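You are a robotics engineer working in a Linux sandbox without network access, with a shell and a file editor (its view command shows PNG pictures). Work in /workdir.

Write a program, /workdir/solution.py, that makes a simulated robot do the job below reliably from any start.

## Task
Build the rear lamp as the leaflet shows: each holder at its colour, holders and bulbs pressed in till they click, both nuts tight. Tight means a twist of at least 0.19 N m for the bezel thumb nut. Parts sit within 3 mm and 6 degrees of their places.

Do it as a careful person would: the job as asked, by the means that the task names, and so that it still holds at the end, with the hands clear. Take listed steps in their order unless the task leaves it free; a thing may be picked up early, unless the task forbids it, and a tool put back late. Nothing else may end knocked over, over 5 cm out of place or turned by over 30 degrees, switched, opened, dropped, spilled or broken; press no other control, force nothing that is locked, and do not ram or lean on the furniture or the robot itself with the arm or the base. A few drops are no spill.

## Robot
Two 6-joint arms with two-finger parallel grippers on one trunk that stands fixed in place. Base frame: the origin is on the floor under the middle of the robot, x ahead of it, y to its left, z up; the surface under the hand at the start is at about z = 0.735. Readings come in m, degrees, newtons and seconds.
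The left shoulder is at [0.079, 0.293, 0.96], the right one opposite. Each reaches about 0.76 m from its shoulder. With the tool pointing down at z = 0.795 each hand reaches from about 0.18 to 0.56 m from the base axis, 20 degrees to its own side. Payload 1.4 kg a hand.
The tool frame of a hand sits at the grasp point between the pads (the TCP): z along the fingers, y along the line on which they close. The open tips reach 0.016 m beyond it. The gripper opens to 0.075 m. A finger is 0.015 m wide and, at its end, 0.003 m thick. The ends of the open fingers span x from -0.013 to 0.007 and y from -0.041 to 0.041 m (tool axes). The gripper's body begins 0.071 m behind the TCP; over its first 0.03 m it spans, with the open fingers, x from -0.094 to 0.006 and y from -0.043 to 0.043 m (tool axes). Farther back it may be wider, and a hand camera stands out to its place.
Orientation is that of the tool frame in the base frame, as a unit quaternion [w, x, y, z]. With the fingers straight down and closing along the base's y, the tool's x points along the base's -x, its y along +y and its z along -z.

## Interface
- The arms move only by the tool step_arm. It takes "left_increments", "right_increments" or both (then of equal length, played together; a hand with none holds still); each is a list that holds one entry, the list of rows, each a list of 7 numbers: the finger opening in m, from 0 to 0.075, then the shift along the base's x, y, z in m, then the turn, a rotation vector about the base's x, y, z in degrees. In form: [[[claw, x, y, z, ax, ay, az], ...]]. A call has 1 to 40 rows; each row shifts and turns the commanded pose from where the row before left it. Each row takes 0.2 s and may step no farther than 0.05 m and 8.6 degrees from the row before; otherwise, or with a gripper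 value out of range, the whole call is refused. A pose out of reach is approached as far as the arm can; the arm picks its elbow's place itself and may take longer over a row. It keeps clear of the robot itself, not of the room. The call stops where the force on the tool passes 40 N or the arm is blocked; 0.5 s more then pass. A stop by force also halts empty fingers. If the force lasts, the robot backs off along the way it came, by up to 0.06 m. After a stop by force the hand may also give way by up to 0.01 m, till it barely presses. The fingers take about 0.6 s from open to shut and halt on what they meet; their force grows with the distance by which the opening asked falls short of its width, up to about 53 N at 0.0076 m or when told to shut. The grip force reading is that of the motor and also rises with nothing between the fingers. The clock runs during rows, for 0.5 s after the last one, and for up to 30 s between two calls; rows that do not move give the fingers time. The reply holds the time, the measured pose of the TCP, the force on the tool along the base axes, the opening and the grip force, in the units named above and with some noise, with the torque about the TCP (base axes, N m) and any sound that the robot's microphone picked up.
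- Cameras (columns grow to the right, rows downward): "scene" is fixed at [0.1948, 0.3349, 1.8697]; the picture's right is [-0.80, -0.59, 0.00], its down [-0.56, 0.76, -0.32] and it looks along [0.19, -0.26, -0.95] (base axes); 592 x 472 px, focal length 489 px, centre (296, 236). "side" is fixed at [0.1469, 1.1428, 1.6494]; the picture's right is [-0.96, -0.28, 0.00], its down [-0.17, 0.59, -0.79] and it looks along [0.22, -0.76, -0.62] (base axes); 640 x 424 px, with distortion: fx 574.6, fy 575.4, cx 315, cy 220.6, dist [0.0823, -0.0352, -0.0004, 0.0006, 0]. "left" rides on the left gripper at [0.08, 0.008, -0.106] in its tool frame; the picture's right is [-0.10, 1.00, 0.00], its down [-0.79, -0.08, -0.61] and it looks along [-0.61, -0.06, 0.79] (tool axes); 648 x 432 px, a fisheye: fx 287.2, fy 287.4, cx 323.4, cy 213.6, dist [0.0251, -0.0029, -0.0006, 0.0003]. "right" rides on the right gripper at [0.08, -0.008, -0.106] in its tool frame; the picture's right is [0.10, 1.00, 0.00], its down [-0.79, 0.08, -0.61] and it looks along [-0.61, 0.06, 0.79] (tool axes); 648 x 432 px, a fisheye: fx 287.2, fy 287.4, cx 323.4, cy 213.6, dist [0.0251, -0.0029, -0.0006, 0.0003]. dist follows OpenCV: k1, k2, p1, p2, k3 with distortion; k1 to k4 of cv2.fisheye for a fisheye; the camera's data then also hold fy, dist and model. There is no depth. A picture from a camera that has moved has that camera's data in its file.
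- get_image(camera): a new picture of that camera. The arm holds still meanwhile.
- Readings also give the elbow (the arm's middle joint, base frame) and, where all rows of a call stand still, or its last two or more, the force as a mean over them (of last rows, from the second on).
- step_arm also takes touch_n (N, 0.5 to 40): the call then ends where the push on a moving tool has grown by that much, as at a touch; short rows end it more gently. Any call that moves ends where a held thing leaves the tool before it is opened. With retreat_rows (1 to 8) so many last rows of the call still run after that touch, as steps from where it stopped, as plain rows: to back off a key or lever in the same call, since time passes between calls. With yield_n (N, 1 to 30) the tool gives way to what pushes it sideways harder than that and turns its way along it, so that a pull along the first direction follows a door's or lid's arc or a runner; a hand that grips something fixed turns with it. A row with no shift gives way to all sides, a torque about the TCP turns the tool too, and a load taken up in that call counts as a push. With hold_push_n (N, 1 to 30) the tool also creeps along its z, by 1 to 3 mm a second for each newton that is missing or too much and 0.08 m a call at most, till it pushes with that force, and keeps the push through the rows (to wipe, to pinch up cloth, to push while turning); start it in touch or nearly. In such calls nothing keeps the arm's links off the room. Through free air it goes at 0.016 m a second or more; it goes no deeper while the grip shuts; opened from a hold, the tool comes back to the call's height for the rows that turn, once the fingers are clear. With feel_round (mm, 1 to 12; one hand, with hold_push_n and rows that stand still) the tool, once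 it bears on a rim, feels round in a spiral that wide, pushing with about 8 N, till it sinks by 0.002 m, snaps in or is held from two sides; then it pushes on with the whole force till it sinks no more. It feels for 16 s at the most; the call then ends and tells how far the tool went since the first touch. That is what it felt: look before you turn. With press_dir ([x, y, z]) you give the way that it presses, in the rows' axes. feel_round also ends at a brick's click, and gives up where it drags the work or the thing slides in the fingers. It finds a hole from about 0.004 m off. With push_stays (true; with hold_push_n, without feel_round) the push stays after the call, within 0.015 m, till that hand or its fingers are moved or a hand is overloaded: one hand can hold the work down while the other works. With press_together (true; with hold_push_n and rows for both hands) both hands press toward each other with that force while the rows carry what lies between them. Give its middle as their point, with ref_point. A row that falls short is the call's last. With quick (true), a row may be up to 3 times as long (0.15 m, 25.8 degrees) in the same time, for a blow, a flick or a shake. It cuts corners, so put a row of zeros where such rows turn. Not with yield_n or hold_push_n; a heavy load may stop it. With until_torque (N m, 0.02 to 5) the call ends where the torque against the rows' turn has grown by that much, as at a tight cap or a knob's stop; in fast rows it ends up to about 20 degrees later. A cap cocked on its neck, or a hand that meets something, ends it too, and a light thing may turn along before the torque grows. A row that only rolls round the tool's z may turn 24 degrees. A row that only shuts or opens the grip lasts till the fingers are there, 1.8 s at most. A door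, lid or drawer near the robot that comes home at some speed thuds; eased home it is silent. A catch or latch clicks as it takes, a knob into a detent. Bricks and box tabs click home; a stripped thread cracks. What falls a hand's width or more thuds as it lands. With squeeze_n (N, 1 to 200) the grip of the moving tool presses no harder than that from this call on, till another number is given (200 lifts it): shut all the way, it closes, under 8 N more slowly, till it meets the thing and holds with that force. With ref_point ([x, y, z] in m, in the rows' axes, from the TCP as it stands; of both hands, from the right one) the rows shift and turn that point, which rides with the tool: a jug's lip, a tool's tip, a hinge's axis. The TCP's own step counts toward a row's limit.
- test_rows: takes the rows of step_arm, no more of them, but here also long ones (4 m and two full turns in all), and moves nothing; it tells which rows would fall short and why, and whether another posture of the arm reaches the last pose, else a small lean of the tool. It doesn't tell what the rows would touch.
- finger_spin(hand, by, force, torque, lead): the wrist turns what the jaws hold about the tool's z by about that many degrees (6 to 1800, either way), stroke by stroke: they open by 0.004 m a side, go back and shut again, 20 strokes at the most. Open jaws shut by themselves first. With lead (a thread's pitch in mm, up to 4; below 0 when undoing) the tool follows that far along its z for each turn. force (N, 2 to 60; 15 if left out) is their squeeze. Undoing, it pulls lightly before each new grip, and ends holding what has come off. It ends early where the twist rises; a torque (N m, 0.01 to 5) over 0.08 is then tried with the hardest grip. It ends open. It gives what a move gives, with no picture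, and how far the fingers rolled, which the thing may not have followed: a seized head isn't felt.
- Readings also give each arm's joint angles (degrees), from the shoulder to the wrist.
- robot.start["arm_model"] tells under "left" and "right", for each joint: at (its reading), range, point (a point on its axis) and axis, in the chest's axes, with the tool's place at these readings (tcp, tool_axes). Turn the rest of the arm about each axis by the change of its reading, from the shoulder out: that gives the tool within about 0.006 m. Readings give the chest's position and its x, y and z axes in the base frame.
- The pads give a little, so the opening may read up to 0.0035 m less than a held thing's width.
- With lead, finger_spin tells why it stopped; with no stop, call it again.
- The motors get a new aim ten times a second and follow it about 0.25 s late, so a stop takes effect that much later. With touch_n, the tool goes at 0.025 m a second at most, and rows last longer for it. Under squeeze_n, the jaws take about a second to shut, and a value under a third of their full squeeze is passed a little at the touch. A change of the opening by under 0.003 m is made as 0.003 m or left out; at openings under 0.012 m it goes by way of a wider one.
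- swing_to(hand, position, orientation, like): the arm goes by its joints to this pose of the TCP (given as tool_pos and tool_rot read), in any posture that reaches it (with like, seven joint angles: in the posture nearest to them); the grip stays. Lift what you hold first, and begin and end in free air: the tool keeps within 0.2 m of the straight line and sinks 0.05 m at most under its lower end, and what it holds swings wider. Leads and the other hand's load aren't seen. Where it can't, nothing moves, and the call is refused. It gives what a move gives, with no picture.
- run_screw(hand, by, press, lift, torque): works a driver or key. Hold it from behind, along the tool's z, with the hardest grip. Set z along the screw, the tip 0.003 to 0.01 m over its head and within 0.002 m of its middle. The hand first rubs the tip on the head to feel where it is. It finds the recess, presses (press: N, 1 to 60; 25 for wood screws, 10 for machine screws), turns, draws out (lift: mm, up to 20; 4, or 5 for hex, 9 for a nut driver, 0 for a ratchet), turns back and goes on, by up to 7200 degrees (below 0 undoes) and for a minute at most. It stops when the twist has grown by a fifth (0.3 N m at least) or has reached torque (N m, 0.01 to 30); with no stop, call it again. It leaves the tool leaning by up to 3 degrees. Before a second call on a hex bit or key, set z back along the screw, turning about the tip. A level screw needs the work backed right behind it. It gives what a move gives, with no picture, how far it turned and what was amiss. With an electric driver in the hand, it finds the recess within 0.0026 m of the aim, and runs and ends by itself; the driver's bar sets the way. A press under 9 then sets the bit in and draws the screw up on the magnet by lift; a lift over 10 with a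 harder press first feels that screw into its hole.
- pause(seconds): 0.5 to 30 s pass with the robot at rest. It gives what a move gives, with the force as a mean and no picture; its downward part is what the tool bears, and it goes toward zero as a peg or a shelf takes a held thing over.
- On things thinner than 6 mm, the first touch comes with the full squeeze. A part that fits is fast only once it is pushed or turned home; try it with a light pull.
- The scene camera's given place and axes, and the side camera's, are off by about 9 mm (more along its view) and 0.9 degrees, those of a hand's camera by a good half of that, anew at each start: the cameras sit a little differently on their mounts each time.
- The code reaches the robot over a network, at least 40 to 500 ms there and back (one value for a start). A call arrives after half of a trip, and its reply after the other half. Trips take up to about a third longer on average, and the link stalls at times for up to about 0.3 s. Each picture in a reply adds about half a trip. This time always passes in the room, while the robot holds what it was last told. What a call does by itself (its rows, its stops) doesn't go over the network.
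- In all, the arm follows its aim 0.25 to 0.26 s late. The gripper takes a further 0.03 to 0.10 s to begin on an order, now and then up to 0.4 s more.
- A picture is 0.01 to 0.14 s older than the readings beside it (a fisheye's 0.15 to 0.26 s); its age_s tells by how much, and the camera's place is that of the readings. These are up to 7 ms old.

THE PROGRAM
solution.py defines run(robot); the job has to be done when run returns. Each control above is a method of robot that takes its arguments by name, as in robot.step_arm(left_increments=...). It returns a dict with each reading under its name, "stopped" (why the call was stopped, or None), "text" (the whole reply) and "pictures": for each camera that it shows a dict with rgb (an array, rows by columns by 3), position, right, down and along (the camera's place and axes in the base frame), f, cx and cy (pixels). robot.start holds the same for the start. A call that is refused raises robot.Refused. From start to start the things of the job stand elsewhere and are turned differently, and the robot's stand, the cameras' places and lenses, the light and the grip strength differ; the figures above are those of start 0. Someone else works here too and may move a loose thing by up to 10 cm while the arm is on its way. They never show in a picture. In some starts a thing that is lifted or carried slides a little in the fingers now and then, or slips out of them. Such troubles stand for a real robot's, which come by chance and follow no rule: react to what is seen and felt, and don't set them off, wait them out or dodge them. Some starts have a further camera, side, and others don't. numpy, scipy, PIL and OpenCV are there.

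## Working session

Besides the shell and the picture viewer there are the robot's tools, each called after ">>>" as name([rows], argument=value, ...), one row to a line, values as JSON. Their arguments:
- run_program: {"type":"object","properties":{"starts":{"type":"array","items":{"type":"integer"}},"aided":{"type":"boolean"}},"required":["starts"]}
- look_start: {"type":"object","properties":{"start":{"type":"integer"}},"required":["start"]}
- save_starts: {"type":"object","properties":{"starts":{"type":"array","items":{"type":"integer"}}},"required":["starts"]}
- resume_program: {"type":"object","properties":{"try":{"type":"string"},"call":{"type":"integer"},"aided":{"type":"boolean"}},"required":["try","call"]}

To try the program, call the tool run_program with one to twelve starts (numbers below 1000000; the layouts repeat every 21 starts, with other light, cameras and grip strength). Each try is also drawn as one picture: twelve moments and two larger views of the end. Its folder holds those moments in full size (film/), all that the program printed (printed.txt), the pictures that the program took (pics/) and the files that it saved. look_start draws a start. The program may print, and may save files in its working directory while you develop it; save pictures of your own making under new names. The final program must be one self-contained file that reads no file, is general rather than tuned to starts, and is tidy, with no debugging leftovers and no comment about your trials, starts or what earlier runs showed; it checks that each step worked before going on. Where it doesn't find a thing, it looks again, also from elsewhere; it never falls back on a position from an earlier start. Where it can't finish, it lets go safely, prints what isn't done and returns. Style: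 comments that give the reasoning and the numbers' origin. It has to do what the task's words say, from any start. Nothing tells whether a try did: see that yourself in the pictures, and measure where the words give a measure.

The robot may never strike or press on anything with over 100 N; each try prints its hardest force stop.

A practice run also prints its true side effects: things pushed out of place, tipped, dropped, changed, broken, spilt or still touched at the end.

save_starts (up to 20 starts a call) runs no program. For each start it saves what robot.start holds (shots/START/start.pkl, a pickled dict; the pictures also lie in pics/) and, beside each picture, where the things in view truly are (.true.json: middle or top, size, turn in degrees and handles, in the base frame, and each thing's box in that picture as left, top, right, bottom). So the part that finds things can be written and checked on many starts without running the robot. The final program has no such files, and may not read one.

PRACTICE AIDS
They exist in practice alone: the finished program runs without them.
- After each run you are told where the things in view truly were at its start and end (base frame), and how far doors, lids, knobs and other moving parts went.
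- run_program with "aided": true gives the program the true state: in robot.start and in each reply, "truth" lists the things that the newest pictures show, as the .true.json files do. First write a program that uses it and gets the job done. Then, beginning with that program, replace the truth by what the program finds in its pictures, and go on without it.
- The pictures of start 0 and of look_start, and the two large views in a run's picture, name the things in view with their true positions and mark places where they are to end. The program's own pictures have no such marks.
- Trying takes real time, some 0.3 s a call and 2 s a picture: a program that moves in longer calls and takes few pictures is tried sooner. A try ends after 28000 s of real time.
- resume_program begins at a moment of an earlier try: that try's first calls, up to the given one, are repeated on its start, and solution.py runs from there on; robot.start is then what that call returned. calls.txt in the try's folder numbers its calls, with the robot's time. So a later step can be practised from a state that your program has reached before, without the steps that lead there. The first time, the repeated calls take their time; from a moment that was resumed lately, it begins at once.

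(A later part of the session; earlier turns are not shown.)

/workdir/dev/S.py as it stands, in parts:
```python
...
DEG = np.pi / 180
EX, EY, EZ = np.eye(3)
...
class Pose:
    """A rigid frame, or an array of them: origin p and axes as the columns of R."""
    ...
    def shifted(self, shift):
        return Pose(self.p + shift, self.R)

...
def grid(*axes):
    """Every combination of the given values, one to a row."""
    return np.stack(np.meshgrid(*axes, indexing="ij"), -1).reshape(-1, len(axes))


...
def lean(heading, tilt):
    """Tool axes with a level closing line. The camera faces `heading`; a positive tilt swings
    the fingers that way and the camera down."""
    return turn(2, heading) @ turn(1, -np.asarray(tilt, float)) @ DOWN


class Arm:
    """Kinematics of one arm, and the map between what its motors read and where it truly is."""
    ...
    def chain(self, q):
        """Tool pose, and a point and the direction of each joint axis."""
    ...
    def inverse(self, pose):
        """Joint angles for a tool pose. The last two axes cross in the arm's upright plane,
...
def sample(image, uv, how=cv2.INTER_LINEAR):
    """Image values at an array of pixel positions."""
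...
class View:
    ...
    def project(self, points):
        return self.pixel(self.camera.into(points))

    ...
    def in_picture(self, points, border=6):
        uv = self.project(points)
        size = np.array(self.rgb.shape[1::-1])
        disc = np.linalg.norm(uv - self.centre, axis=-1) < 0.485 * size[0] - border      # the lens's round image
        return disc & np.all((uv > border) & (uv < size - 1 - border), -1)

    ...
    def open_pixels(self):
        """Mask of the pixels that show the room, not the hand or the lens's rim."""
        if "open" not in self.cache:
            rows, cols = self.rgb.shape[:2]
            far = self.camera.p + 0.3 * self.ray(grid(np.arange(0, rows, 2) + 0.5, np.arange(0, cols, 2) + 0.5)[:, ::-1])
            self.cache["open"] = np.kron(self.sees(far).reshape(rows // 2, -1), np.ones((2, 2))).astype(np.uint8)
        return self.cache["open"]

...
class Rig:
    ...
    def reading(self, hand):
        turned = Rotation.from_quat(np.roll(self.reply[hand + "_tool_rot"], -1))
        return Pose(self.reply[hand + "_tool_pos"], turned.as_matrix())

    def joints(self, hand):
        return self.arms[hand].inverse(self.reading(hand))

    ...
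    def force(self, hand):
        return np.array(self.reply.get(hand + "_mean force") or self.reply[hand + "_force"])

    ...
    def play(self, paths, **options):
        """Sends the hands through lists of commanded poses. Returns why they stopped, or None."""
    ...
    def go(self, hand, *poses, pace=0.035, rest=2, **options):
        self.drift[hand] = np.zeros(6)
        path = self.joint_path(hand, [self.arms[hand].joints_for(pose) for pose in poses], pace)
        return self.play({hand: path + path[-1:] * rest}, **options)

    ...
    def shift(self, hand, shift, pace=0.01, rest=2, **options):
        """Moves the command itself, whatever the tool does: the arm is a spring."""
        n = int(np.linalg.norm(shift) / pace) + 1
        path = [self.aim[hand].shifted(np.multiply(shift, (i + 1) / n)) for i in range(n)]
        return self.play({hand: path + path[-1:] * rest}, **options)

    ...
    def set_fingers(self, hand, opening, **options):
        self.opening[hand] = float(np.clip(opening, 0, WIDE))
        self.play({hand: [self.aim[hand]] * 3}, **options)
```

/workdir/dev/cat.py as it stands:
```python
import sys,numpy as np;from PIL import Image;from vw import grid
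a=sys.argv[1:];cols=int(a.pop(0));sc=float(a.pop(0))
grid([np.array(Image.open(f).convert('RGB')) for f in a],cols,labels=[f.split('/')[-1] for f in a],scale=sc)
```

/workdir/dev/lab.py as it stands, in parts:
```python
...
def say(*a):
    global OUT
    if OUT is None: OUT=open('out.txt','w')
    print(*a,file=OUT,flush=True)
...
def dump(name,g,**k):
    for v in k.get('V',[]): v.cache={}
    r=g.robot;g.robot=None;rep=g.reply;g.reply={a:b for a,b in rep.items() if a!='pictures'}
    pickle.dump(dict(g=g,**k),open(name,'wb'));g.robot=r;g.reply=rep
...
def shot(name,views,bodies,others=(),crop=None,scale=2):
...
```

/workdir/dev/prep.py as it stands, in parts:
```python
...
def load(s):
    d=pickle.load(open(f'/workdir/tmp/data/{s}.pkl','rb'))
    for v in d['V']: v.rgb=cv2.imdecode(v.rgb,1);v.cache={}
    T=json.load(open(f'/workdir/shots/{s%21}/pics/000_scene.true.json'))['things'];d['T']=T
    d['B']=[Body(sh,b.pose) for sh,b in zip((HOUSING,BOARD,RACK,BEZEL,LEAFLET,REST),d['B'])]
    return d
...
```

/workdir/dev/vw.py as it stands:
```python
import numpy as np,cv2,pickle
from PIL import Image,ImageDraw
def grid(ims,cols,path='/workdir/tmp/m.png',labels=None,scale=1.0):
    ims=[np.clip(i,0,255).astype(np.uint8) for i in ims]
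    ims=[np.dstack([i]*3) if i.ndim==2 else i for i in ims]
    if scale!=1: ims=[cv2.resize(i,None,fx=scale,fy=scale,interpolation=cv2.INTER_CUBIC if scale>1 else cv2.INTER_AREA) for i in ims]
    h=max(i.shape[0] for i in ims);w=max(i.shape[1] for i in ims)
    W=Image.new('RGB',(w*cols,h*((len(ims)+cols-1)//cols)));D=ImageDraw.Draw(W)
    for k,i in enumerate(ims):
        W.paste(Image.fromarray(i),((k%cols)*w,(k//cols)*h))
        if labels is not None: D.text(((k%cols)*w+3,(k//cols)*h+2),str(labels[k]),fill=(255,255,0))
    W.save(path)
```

>>> run_program(starts=[111])

```text
start 111: the program ran to its end; ended at 15 s after 8 calls; force stops 0; side effects: none; picture: runs/012_start111/film.png
truly, at the start (base frame, m): rear lamp housing middle [0.497, 0.084, 0.771], turned -91.0 degrees; reflector cup middle [0.496, 0.544, 0.757], turned -180.0 degrees; amber lens middle [0.584, 0.468, 0.763], turned -180.0 degrees; reflector cup middle [0.496, 0.468, 0.757], turned -180.0 degrees; red lens middle [0.718, 0.422, 0.754], turned -110.0 degrees; reflector cup middle [0.496, 0.392, 0.757], turned -180.0 degrees; red lens middle [0.584, 0.544, 0.763], turned -180.0 degrees; reflector cup middle [0.496, 0.316, 0.757], turned -180.0 degrees; clear lens middle [0.574, 0.331, 0.763], turned -13.0 degrees; lamp bezel middle [0.61, 0.075, 0.761], turned -88.0 degrees; orange bulb holder middle [0.483, -0.186, 0.76], turned 0.0 degrees; amber flasher bulb middle [0.535, -0.262, 0.768], turned 0.0 degrees; red bulb holder middle [0.483, -0.338, 0.76], turned 0.0 degrees; clear signal bulb middle [0.567, -0.401, 0.754], turned 34.0 degrees; blue bulb holder middle [0.436, -0.44, 0.746], turned 180.0 degrees; clear signal bulb middle [0.535, -0.338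, 0.768], turned 0.0 degrees
truly, at the end (base frame, m): rear lamp housing middle [0.497, 0.084, 0.771], turned -91.0 degrees; reflector cup middle [0.496, 0.544, 0.757], turned -180.0 degrees; amber lens middle [0.584, 0.468, 0.763], turned -180.0 degrees; reflector cup middle [0.496, 0.468, 0.757], turned -180.0 degrees; red lens middle [0.718, 0.422, 0.754], turned -110.0 degrees; reflector cup middle [0.496, 0.392, 0.757], turned -180.0 degrees; red lens middle [0.584, 0.544, 0.763], turned -180.0 degrees; reflector cup middle [0.496, 0.316, 0.757], turned -180.0 degrees; clear lens middle [0.574, 0.331, 0.763], turned -13.0 degrees; lamp bezel middle [0.61, 0.075, 0.761], turned -88.0 degrees; orange bulb holder middle [0.483, -0.186, 0.76], turned 0.0 degrees; amber flasher bulb middle [0.535, -0.262, 0.768], turned 0.0 degrees; red bulb holder middle [0.483, -0.338, 0.76], turned 0.0 degrees; clear signal bulb middle [0.567, -0.401, 0.754], turned 34.0 degrees; blue bulb holder middle [0.436, -0.44, 0.746], turned 180.0 degrees; clear signal bulb middle [0.535, -0.338, 0.768], turned 0.0 degrees
```

```bash
cd /workdir && cat runs/012_start111/out.txt
```

```text
0.42 6 t 2.8 p [ 476.56 -343.84  856.4 ] aim-read [ 1.06 -0.05 -1.37] F [-1.9, -0.2, -0.1] w 0.075 0.0 | None | ["right joints allow a turn about the tool's z of: [120.0, -120.0]"]
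   q [-5.94 47.17 66.21 66.37 -0.22  0.1 ] [-6.0, 47.2, 0.0, 66.1, 66.4, 90.2, 0.0] [-5.99 47.73 65.56 66.64 -0.11 -0.01]
0.42 24 t 4.6 p [ 443.26 -470.52  854.5 ] aim-read [ 0.36 -0.28  0.53] F [0.2, 0.3, -0.7] w 0.075 0.2 | None | ["right joints allow a turn about the tool's z of: [120.0, -120.0]"]
   q [-23.91  47.48  65.97  66.34  -0.42   0.15] [-23.9, 47.4, 0.0, 66.0, 66.3, 90.4, -0.1] [-23.95  47.65  65.56  66.64  -0.42  -0.05]
0.42 42 t 6.4 p [ 391.76 -557.68  855.77] aim-read [-19.81 -23.48  -0.42] F [1.6, 2.0, -0.1] w 0.075 0.1 | None | ["right joints allow a turn about the tool's z of: [120.0, -120.0]", 'the right forearm leant on something, up to 10 N']
   q [-37.92  47.67  65.13  67.05  -0.07   0.47] [-37.9, 47.6, 0.0, 65.3, 66.9, 90.1, -0.5] [-41.92  47.48  65.55  66.65  -0.69  -0.09]
0.54 36 t 7.4 p [ 390.56 -551.44  859.81] aim-read [-18.51 -29.88  -4.42] F [2.4, -1.4, -0.1] w 0.075 0.1 | stopped in row 3 (right hand): the arm was blocked; the commanded pose is now the measured one | ["right joints allow a turn about the tool's z of: [120.0, -120.0]", 'the right forearm leant on something, up to 28 N', 'stops so far: 1', 'stopped in row 3 (right hand): the arm was blocked; the commanded pose is now the measured one']
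   q [-37.35  48.3   63.43  69.93  -0.08   0.26] [-37.3, 48.4, 0.0, 63.3, 70.1, 90.1, -0.2] [-41.92  47.48  65.55  66.65  -0.69  -0.09]
0.54 21 t 9.9 p [ 585.1  -467.36  860.17] aim-read [-20.91 -26.41  -5.15] F [2.7, -1.1, 0.3] w 0.075 0.1 | None | ["right joints allow a turn about the tool's z of: [120.0, -120.0]", 'stops so far: 1']
   q [-17.42  68.81  23.99  67.59  -0.8    0.99] [-17.4, 68.5, 0.0, 24.5, 67.2, 90.9, -1.1] [-20.96  59.13  44.15  56.15  -0.36   0.08]
0.54 6 t 11.5 p [ 612.96 -349.63  860.4 ] aim-read [-15.86  -6.85  -5.63] F [0.4, 0.5, -0.7] w 0.075 0.2 | None | ["right hand out of reach, approached as far as the arm can: row 5 (row 5: the arm can't take that pose from this posture; short by 0.019 m and 2.0 degrees)", "right joints allow a turn about the tool's z of: [120.0, -120.0]", 'stops so far: 1']
   q [-4.81 73.92 13.76 72.32 -0.76  1.45] [-4.8, 73.0, 0.0, 15.7, 71.3, 90.8, -1.4] [-5.99 59.19 44.16 56.15 -0.11  0.02]
0.54 -9 t 13.1 p [ 612.36 -237.19  857.5 ] aim-read [-18.88  21.88  -2.66] F [-0.3, 1.2, 0.4] w 0.075 0.1 | None | ["right hand out of reach, approached as far as the arm can: row 5 (row 5: the arm can't take that pose from this posture; short by 0.028 m and 3.0 degrees)", "right joints allow a turn about the tool's z of: [30.0, -20.0]", 'stops so far: 1']
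   q [ 6.73 72.58 17.17 70.2  -0.31  1.71] [6.7, 73.1, 0.0, 16.0, 70.8, 90.3, -1.7] [ 8.98 59.18 44.16 56.15  0.16 -0.03]
0.54 -24 t 15.1 p [ 571.   -100.37  854.09] aim-read [-17.71  20.22   0.94] F [-2.7, -1.1, 0.3] w 0.075 0.1 | None | ["right joints allow a turn about the tool's z of: [120.0, -120.0]", 'stops so far: 1']
   q [21.61 65.49 31.92 62.87 -0.18  1.73] [21.6, 65.4, 0.0, 32.1, 62.7, 90.1, -1.8] [23.95 59.11 44.15 56.15  0.41 -0.09]
```

```bash
cd /workdir/dev && cat > v4.py <<'E'
from u6 import *
def fused(V,x0,x1,y0,y1,z,res,pw=4,gam=0.7):
    xs=np.arange(x1,x0,-res);ys=np.arange(y1,y0,-res)
    P=grid(xs,ys,[z]).reshape(len(xs),len(ys),3);acc=0;W=1e-9
    for v in V:
        uv=v.project(P);ok=sample(v.open_pixels(),uv,cv2.INTER_NEAREST)*v.in_picture(P)
        w=ok*np.linalg.norm(P-v.camera.p,axis=-1)**-float(pw)
        acc=acc+sample(v.rgb.astype(np.float32),uv,cv2.INTER_CUBIC)*w[...,None];W=W+w
    return 255*(np.clip(acc/W[...,None],0,255)/255)**gam
if __name__=='__main__':
  d=load(111);V=d['V'];ims=shot(None,[V[44],V[45]],[d['B'][2]],scale=1)
  for s in (111,114,124,126):
    d=load(s);im=fused(d['V'][14:28]+d['V'][38:43],0.1,0.9,-0.8,-0.26,TABLE,0.00125).transpose(1,0,2)[:,::-1].astype(np.uint8).copy()
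    for y in (-0.5,-0.6,-0.7): r=int((-0.26-y)/0.00125);im[r,::4]=255
    ims.append(im)
  vw.grid(ims,2,labels=['44','45',111,114,124,126])
E
python3 v4.py
```

```text
(no output)
```

View /workdir/tmp/m.png

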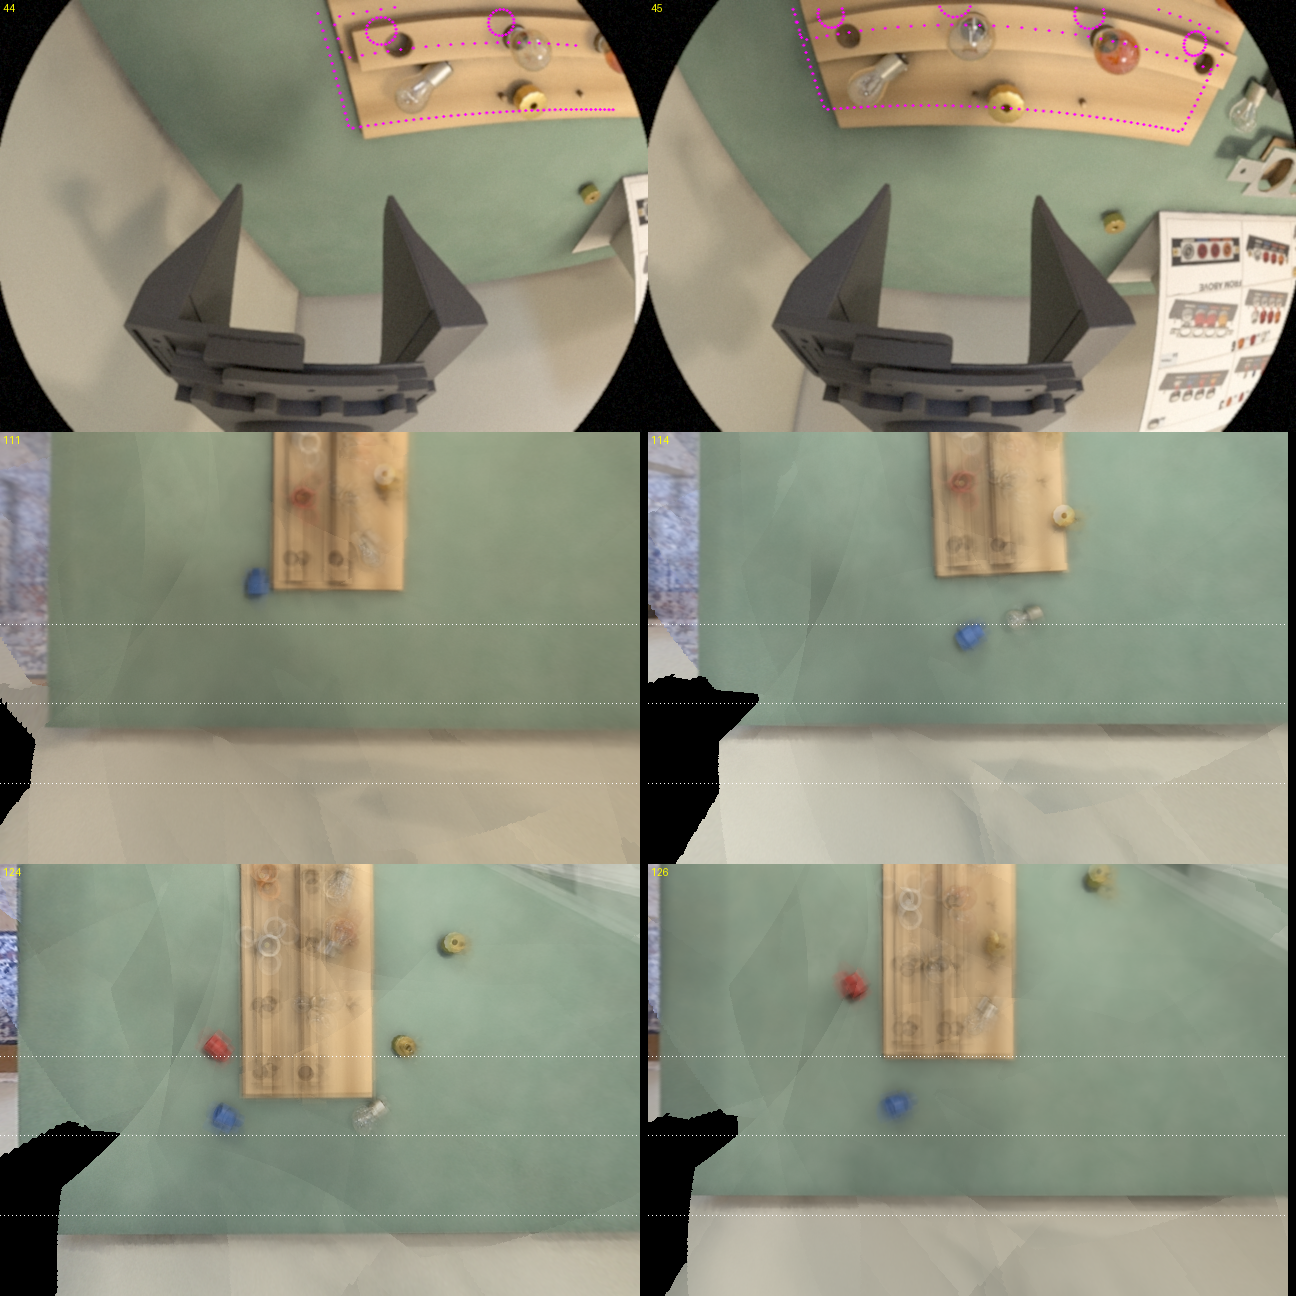

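```bash
cd /workdir/dev; python3 - <<'E'
import pickle,numpy as np
for s in range(21):
    d=pickle.load(open(f'../shots/{s}/start.pkl','rb'));print(s,d['left_tool_pos'],d['right_tool_pos'],list(d['pictures']))
E
python3 cat.py 2 1 ../shots/2/pics/000_scene.png ../shots/3/pics/000_scene.png ../start0/pics/000_side.png ../shots/2/pics/000_left.png
```

```text
0 [0.3557, 0.1704, 0.9581] [0.2553, -0.4677, 1.0128] ['scene', 'right', 'left', 'side']
1 [0.3037, 0.5473, 0.9581] [0.2753, -0.4431, 0.9567] ['scene', 'right', 'left', 'side']
2 [0.2908, 0.4148, 0.9556] [0.319, -0.2312, 0.9579] ['scene', 'right', 'left', 'side']
3 [0.3312, 0.214, 0.9571] [0.2881, -0.4279, 0.9561] ['scene', 'right', 'left', 'side']
4 [0.2503, 0.4779, 1.0152] [0.2754, -0.4504, 0.9813] ['scene', 'right', 'left', 'side']
5 [0.2512, 0.4804, 0.9572] [0.2729, -0.4475, 0.9571] ['scene', 'right', 'left', 'side']
6 [0.2466, 0.4827, 0.9988] [0.278, -0.4416, 1.001] ['scene', 'right', 'left', 'side']
7 [0.3304, 0.2151, 0.9571] [0.285, -0.4264, 0.9544] ['scene', 'right', 'left', 'side']
8 [0.2836, 0.4339, 0.9578] [0.3419, -0.1933, 0.9587] ['scene', 'right', 'left', 'side']
9 [0.2515, 0.4773, 1.0172] [0.2733, -0.4494, 0.9572] ['scene', 'right', 'left', 'side']
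10 [0.2631, 0.4632, 0.9919] [0.2631, -0.4643, 0.985] ['scene', 'right', 'left', 'side']
11 [0.2535, 0.4752, 1.0106] [0.2715, -0.4492, 1.0098] ['scene', 'right', 'left', 'side']
12 [0.3364, 0.2066, 0.9868] [0.2747, -0.4476, 0.9841] ['scene', 'right', 'left', 'side']
13 [0.2427, 0.4905, 0.9866] [0.2811, -0.4371, 0.9559] ['scene', 'right', 'left', 'side']
14 [0.2505, 0.4786, 0.9574] [0.2722, -0.4478, 0.9567] ['scene', 'right', 'left', 'side']
15 [0.2744, 0.4483, 0.9557] [0.3311, -0.2145, 0.98] ['scene', 'right', 'left', 'side']
16 [0.2659, 0.4577, 0.9577] [0.2596, -0.4685, 1.0057] ['scene', 'right', 'left', 'side']
17 [0.2548, 0.4718, 0.9928] [0.271, -0.4579, 0.9573] ['scene', 'right', 'left', 'side']
18 [0.2314, 0.4992, 0.9562] [0.2872, -0.4253, 0.9806] ['scene', 'right', 'left', 'side']
19 [0.2792, 0.4343, 0.9972] [0.2412, -0.4891, 0.9572] ['scene', 'right', 'left', 'side']
20 [0.3115, 0.5403, 0.958] [0.272, -0.4487, 1.0129] ['scene', 'right', 'left', 'side']
```

View /workdir/tmp/m.png

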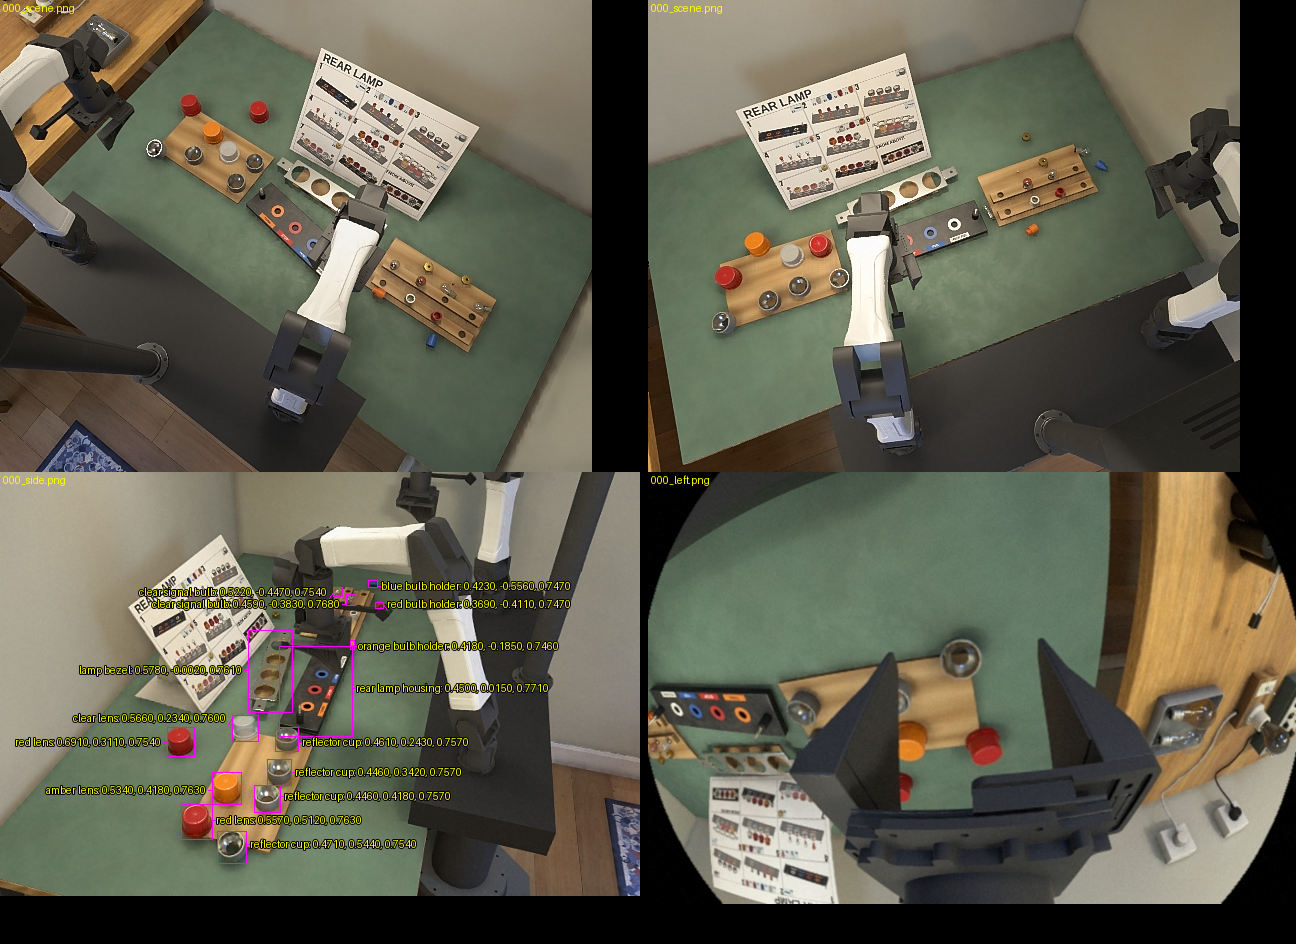

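```bash
cd /workdir
cat runs/00[5-9]*/out.txt runs/00[2-9]*/printed.txt 2>/dev/null | grep -oE "(stopped in|stopped)[^|]{0,220}" | sed 's/[0-9.]\+/N/g' | sort | uniq -c | sort -rn | head; grep -h "press\|push" runs/008_start0/out.txt | head -14 | cut -c1-220
```

```text
     11 stopped in row N (left hand): the force on the tool changed  
      5 stopped in row N (right hand): the force on the tool changed 
      4 stopped', 't', 'left_tool_pos', 'left_tool_rot', 'left_force', 'left_mean force', 'left_ft_torque', 'left_gripper_width', 'left_grasp_force', 'left_joint angles', 'left_elbow', 'right_tool_pos', 'right_tool_rot', 'right_force',
      3 stopped', 'taken', 'truth', 'pictures']
      2 stopped', 't', 'left_tool_pos', 'left_tool_rot', 'left_force', 'left_ft_torque', 'left_gripper_width', 'left_grasp_force', 'left_joint angles', 'left_elbow', 'right_tool_pos', 'right_tool_rot', 'right_force', 'right_ft_torque',
      2 stopped in row N (right hand): the force on the tool changed by as much as was asked; the commanded pose now lies on the row's line, as far along as the tool got"]
      2 stopped in row N (right hand): the force on the tool changed by as much as was asked; the commanded pose now lies on the row's line, as far along as the tool got 
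      1 stopped', 'left hand would fall short', 'truth', 'pictures']
      1 stopped', 'every row is in reach', 'truth', 'pictures']
press off [-0.54  0.29 -2.17] axis [-0.04 -0.  ] lag [-2.92 -0.05 -3.32] F [ 0.01 -0.41  2.33] w 0.022 |  | []
press off [-0.15 -0.08 -2.56] axis [-0.04 -0.01] lag [-3.32  0.35 -7.92] F [-1.02 -0.4   4.52] w 0.022 |  | []
press off [-0.04 -0.47 -3.66] axis [-0.04 -0.02] lag [ -3.42   0.75 -11.82] F [-1.56 -0.88  6.21] w 0.022 |  | []
press off [ 0.03 -0.11 -5.04] axis [0.07 0.01] lag [ -3.52   0.35 -15.42] F [-1.86 -1.09  9.33] w 0.022 |  | []
press off [-0.25 -0.02 -6.04] axis [0.07 0.01] lag [ -3.22   0.25 -19.42] F [-2.2  -1.72 11.58] w 0.022 |  | []
press off [-0.09 -0.03 -7.02] axis [0.18 0.03] lag [ -3.42   0.25 -23.42] F [-3.65 -2.56 15.3 ] w 0.022 |  | []
press off [-0.17 -0.29 -8.12] axis [0.16 0.14] lag [ -3.32   0.45 -27.32] F [-3.4  -2.48 18.49] w 0.022 |  | []
press off [ -0.12  -0.13 -12.02] axis [0.16 0.14] lag [ -3.32   0.25 -28.42] F [-3.81 -2.99 18.61] w 0.022 |  | ['heard: snap']
press off [ -0.12  -0.13 -12.32] axis [0.18 0.15] lag [ -3.32   0.25 -33.12] F [-4.5  -4.01 22.22] w 0.022 |  | []
```

```bash
cd /workdir && cat > solution.py <<'E'
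import sys; sys.path.insert(0,'/workdir/dev')
from lab import *
def run(robot):
    g=Rig(robot);h='right';a=g.arms[h];log=[]
    g.set_fingers(h,0)
    for p,hd,t in (((0.30,-0.25),10,0),((0.36,-0.05),40,40),((0.28,-0.2),90,35),((0.27,-0.1),-40,30)):
        T=Pose([*p,0.765],lean(hd*DEG,t*DEG));g.go(h,T.shifted(EZ*0.1));g.go(h,T)
        for k in range(9):
            g.shift(h,[0,0,-0.007],rest=3);r=g.reply
            log.append((g.joints(h),a.inverse(g.aim[h]),g.force(h),np.array(r[h+'_ft_torque'])))
            if k in(4,8): say(hd,t,g.reading(h).p*1000,(log[-1][1]-log[-1][0])/DEG,log[-1][2:],r['stopped'])
            if r['stopped']: break
        g.shift(h,[0,0,0.07]);g.go(h,T.shifted(EZ*0.1))
    T=Pose([0.3,-0.25,0.765],lean(0,0));g.go(h,T.shifted(EZ*0.1));g.go(h,T);a0=g.aim[h]
    g.shift(h,[0,0,-0.12],pace=0.006);say(g.reply['text'][-900:]);say(g.reading(h).p,a0.p)
    g.play({h:[g.aim[h]]*3});say(g.reading(h).p,g.force(h))
    pickle.dump(log,open('log.pkl','wb'))
E
```

```text
(no output)
```

>>> run_program(starts=[0])

```text
start 0: the program ran to its end; ended at 100 s after 57 calls; force stops 1, the hardest at 43 N; side effects: none; picture: runs/013_start0/film.png
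truly, at the start (base frame, m): rear lamp housing middle [0.45, 0.015, 0.771], turned -90.0 degrees; reflector cup middle [0.471, 0.544, 0.754], turned 21.0 degrees; amber lens middle [0.534, 0.418, 0.763], turned -180.0 degrees; reflector cup middle [0.446, 0.418, 0.757], turned -180.0 degrees; red lens middle [0.691, 0.311, 0.754], turned -146.0 degrees; reflector cup middle [0.446, 0.342, 0.757], turned -180.0 degrees; red lens middle [0.557, 0.512, 0.763], turned 13.0 degrees; reflector cup middle [0.461, 0.243, 0.757], turned 167.0 degrees; clear lens middle [0.566, 0.234, 0.76], turned -2.0 degrees; lamp bezel middle [0.578, -0.002, 0.761], turned -83.0 degrees; orange bulb holder middle [0.418, -0.185, 0.746], turned 106.0 degrees; amber flasher bulb middle [0.485, -0.312, 0.768], turned 0.0 degrees; red bulb holder middle [0.369, -0.411, 0.747], turned 31.0 degrees; clear signal bulb middle [0.522, -0.447, 0.754], turned -36.0 degrees; blue bulb holder middle [0.423, -0.556, 0.747], turned 107.0 degrees; clear signal bulb middle [0.459, -0.383, 0.768], turned 142.0 degrees
truly, at the end (base frame, m): rear lamp housing middle [0.45, 0.015, 0.771], turned -90.0 degrees; reflector cup middle [0.471, 0.544, 0.754], turned 21.0 degrees; amber lens middle [0.534, 0.418, 0.763], turned -180.0 degrees; reflector cup middle [0.446, 0.418, 0.757], turned -180.0 degrees; red lens middle [0.691, 0.311, 0.754], turned -146.0 degrees; reflector cup middle [0.446, 0.342, 0.757], turned -180.0 degrees; red lens middle [0.557, 0.512, 0.763], turned 13.0 degrees; reflector cup middle [0.461, 0.243, 0.757], turned 167.0 degrees; clear lens middle [0.566, 0.234, 0.76], turned -2.0 degrees; lamp bezel middle [0.578, -0.002, 0.761], turned -83.0 degrees; orange bulb holder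 middle [0.418, -0.185, 0.746], turned 106.0 degrees; amber flasher bulb middle [0.485, -0.312, 0.768], turned 0.0 degrees; red bulb holder middle [0.369, -0.411, 0.747], turned 31.0 degrees; clear signal bulb middle [0.522, -0.447, 0.754], turned -36.0 degrees; blue bulb holder middle [0.423, -0.556, 0.747], turned 107.0 degrees; clear signal bulb middle [0.459, -0.383, 0.768], turned 142.0 degrees
```

```bash
cd /workdir && cat runs/013_start0/out.txt; cd dev; python3 - <<'E'
from lab import *
log=pickle.load(open('../runs/013_start0/log.pkl','rb'));a=Arm('right');X=[];Y=[]
for q,c,F,T in log:
    tool,pts,ax=a.chain(q);X.append(c-q);Y.append(-np.sum(ax*(np.cross(tool.p-pts,F)+T),-1))
X=np.array(X);Y=np.array(Y)
for j in range(6):
    k=np.polyfit(X[:,j],Y[:,j],1);print(j,k,np.std(Y[:,j]-np.polyval(k,X[:,j])),np.ptp(Y[:,j]))
E
```

```text
10 0 [ 299.9 -247.2  748.3] [-0.38  3.75  0.55 -4.31 -0.05  0.39] (array([-1.5 , -0.31, 19.56]), array([ 0.02, -0.11,  0.01])) None
10 0 [ 294.9 -246.8  750.5] [ -0.35   6.81   2.83 -12.94  -0.56   0.46] (array([-1.85, -1.41, 40.97]), array([ 0.01,  0.05, -0.01])) stopped in row 3 (right hand): the force on the tool passed its limit at 43 N (the readings are from after the stop); the commanded pose is now the measured one
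40 40 [359.2 -45.7 769.9] [ -0.33   8.66   2.06 -12.78   0.29   0.24] (array([-0.29,  0.18,  0.99]), array([ 0.  , -0.01, -0.02])) None
40 40 [359.1 -45.5 758. ] [ -0.37  12.84   0.94 -15.83   0.35   0.38] (array([-8.9 , -8.35, 21.62]), array([-0.13,  0.13, -0.04])) None
90 35 [ 280.2 -198.9  767.5] [ -1.66  11.21   1.09 -11.6    2.55   1.69] (array([0.04, 0.04, 0.51]), array([ 0.  , -0.02,  0.01])) None
90 35 [ 281.  -197.8  750.6] [ -1.32  14.69   0.25 -14.2    1.77   2.35] (array([-3.01, -6.27, 22.03]), array([-0.08,  0.03,  0.01])) None
-40 30 [268.4 -95.7 805.6] [  1.07  14.36   3.07 -16.23  -2.42  -1.28] (array([ 0.6, -0.1, -0.2]), array([0.02, 0.02, 0.01])) None
-40 30 [268.4 -95.7 805.6] [  1.07  20.31   2.99 -22.1   -2.42  -1.28] (array([-0.6,  0.4,  0. ]), array([-0.02,  0.05,  0.  ])) None
t: 99.1
left_tool_pos: [0.3559, 0.1706, 0.9581]
left_tool_rot: [0.0, 0.0, 1.0, -0.004]
left_force: [0.4, 0.5, -0.5]
left_mean force: [-0.15, -0.27, -0.28]
left_ft_torque: [0.01, 0.01, -0.05]
left_gripper_width: 0.0749
left_grasp_force: 0.1
left_joint angles: [20.6, 20.1, 0.0, 85.8, 73.9, 89.5, 20.7]
left_elbow: [0.1638, 0.2608, 1.2079]
right_tool_pos: [0.3017, -0.2497, 0.7498]
right_tool_rot: [-0.019, 0.002, 1.0, 0.001]
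right_force: [0.6, 0.0, 6.6]
right_mean force: [0.18, 0.19, 7.16]
right_ft_torque: [0.0, -0.08, -0.03]
right_gripper_width: 0.0
right_grasp_force: 0.3
right_joint angles: [9.7, 29.2, 0.0, 127.9, 25.1, 89.6, 9.9]
right_elbow: [0.207, -0.275, 1.19]
right joints allow a turn about the tool's z of: [110.0, -130.0]
chest position: [0.0001, 0.0001, 0.96]
chest axes: [[1.0, 0.0, 0.0001], [0.0, 1.0, -0.0001], [-0.0001, 0.0001, 1.0]]
stops so far: 1, the hardest at 43 N
[ 0.3  -0.25  0.75] [ 0.3  -0.25  0.76]
[ 0.3  -0.25  0.75] [ 0.28 -0.22  6.66]
0 [-3.7   0.06] 0.21575701999267993 1.2739880000000015
1 [-8.49  3.03] 2.3618798785226667 8.730324789567302
2 [-3.25  0.59] 0.8608721091588507 3.395604521569226
3 [-1.82 -0.68] 0.6536930551320795 3.0976348786975985
4 [-0.21 -0.01] 0.08107833263533006 0.44086343000488504
5 [0.57 0.  ] 0.033612769417456466 0.18078512278088607
```

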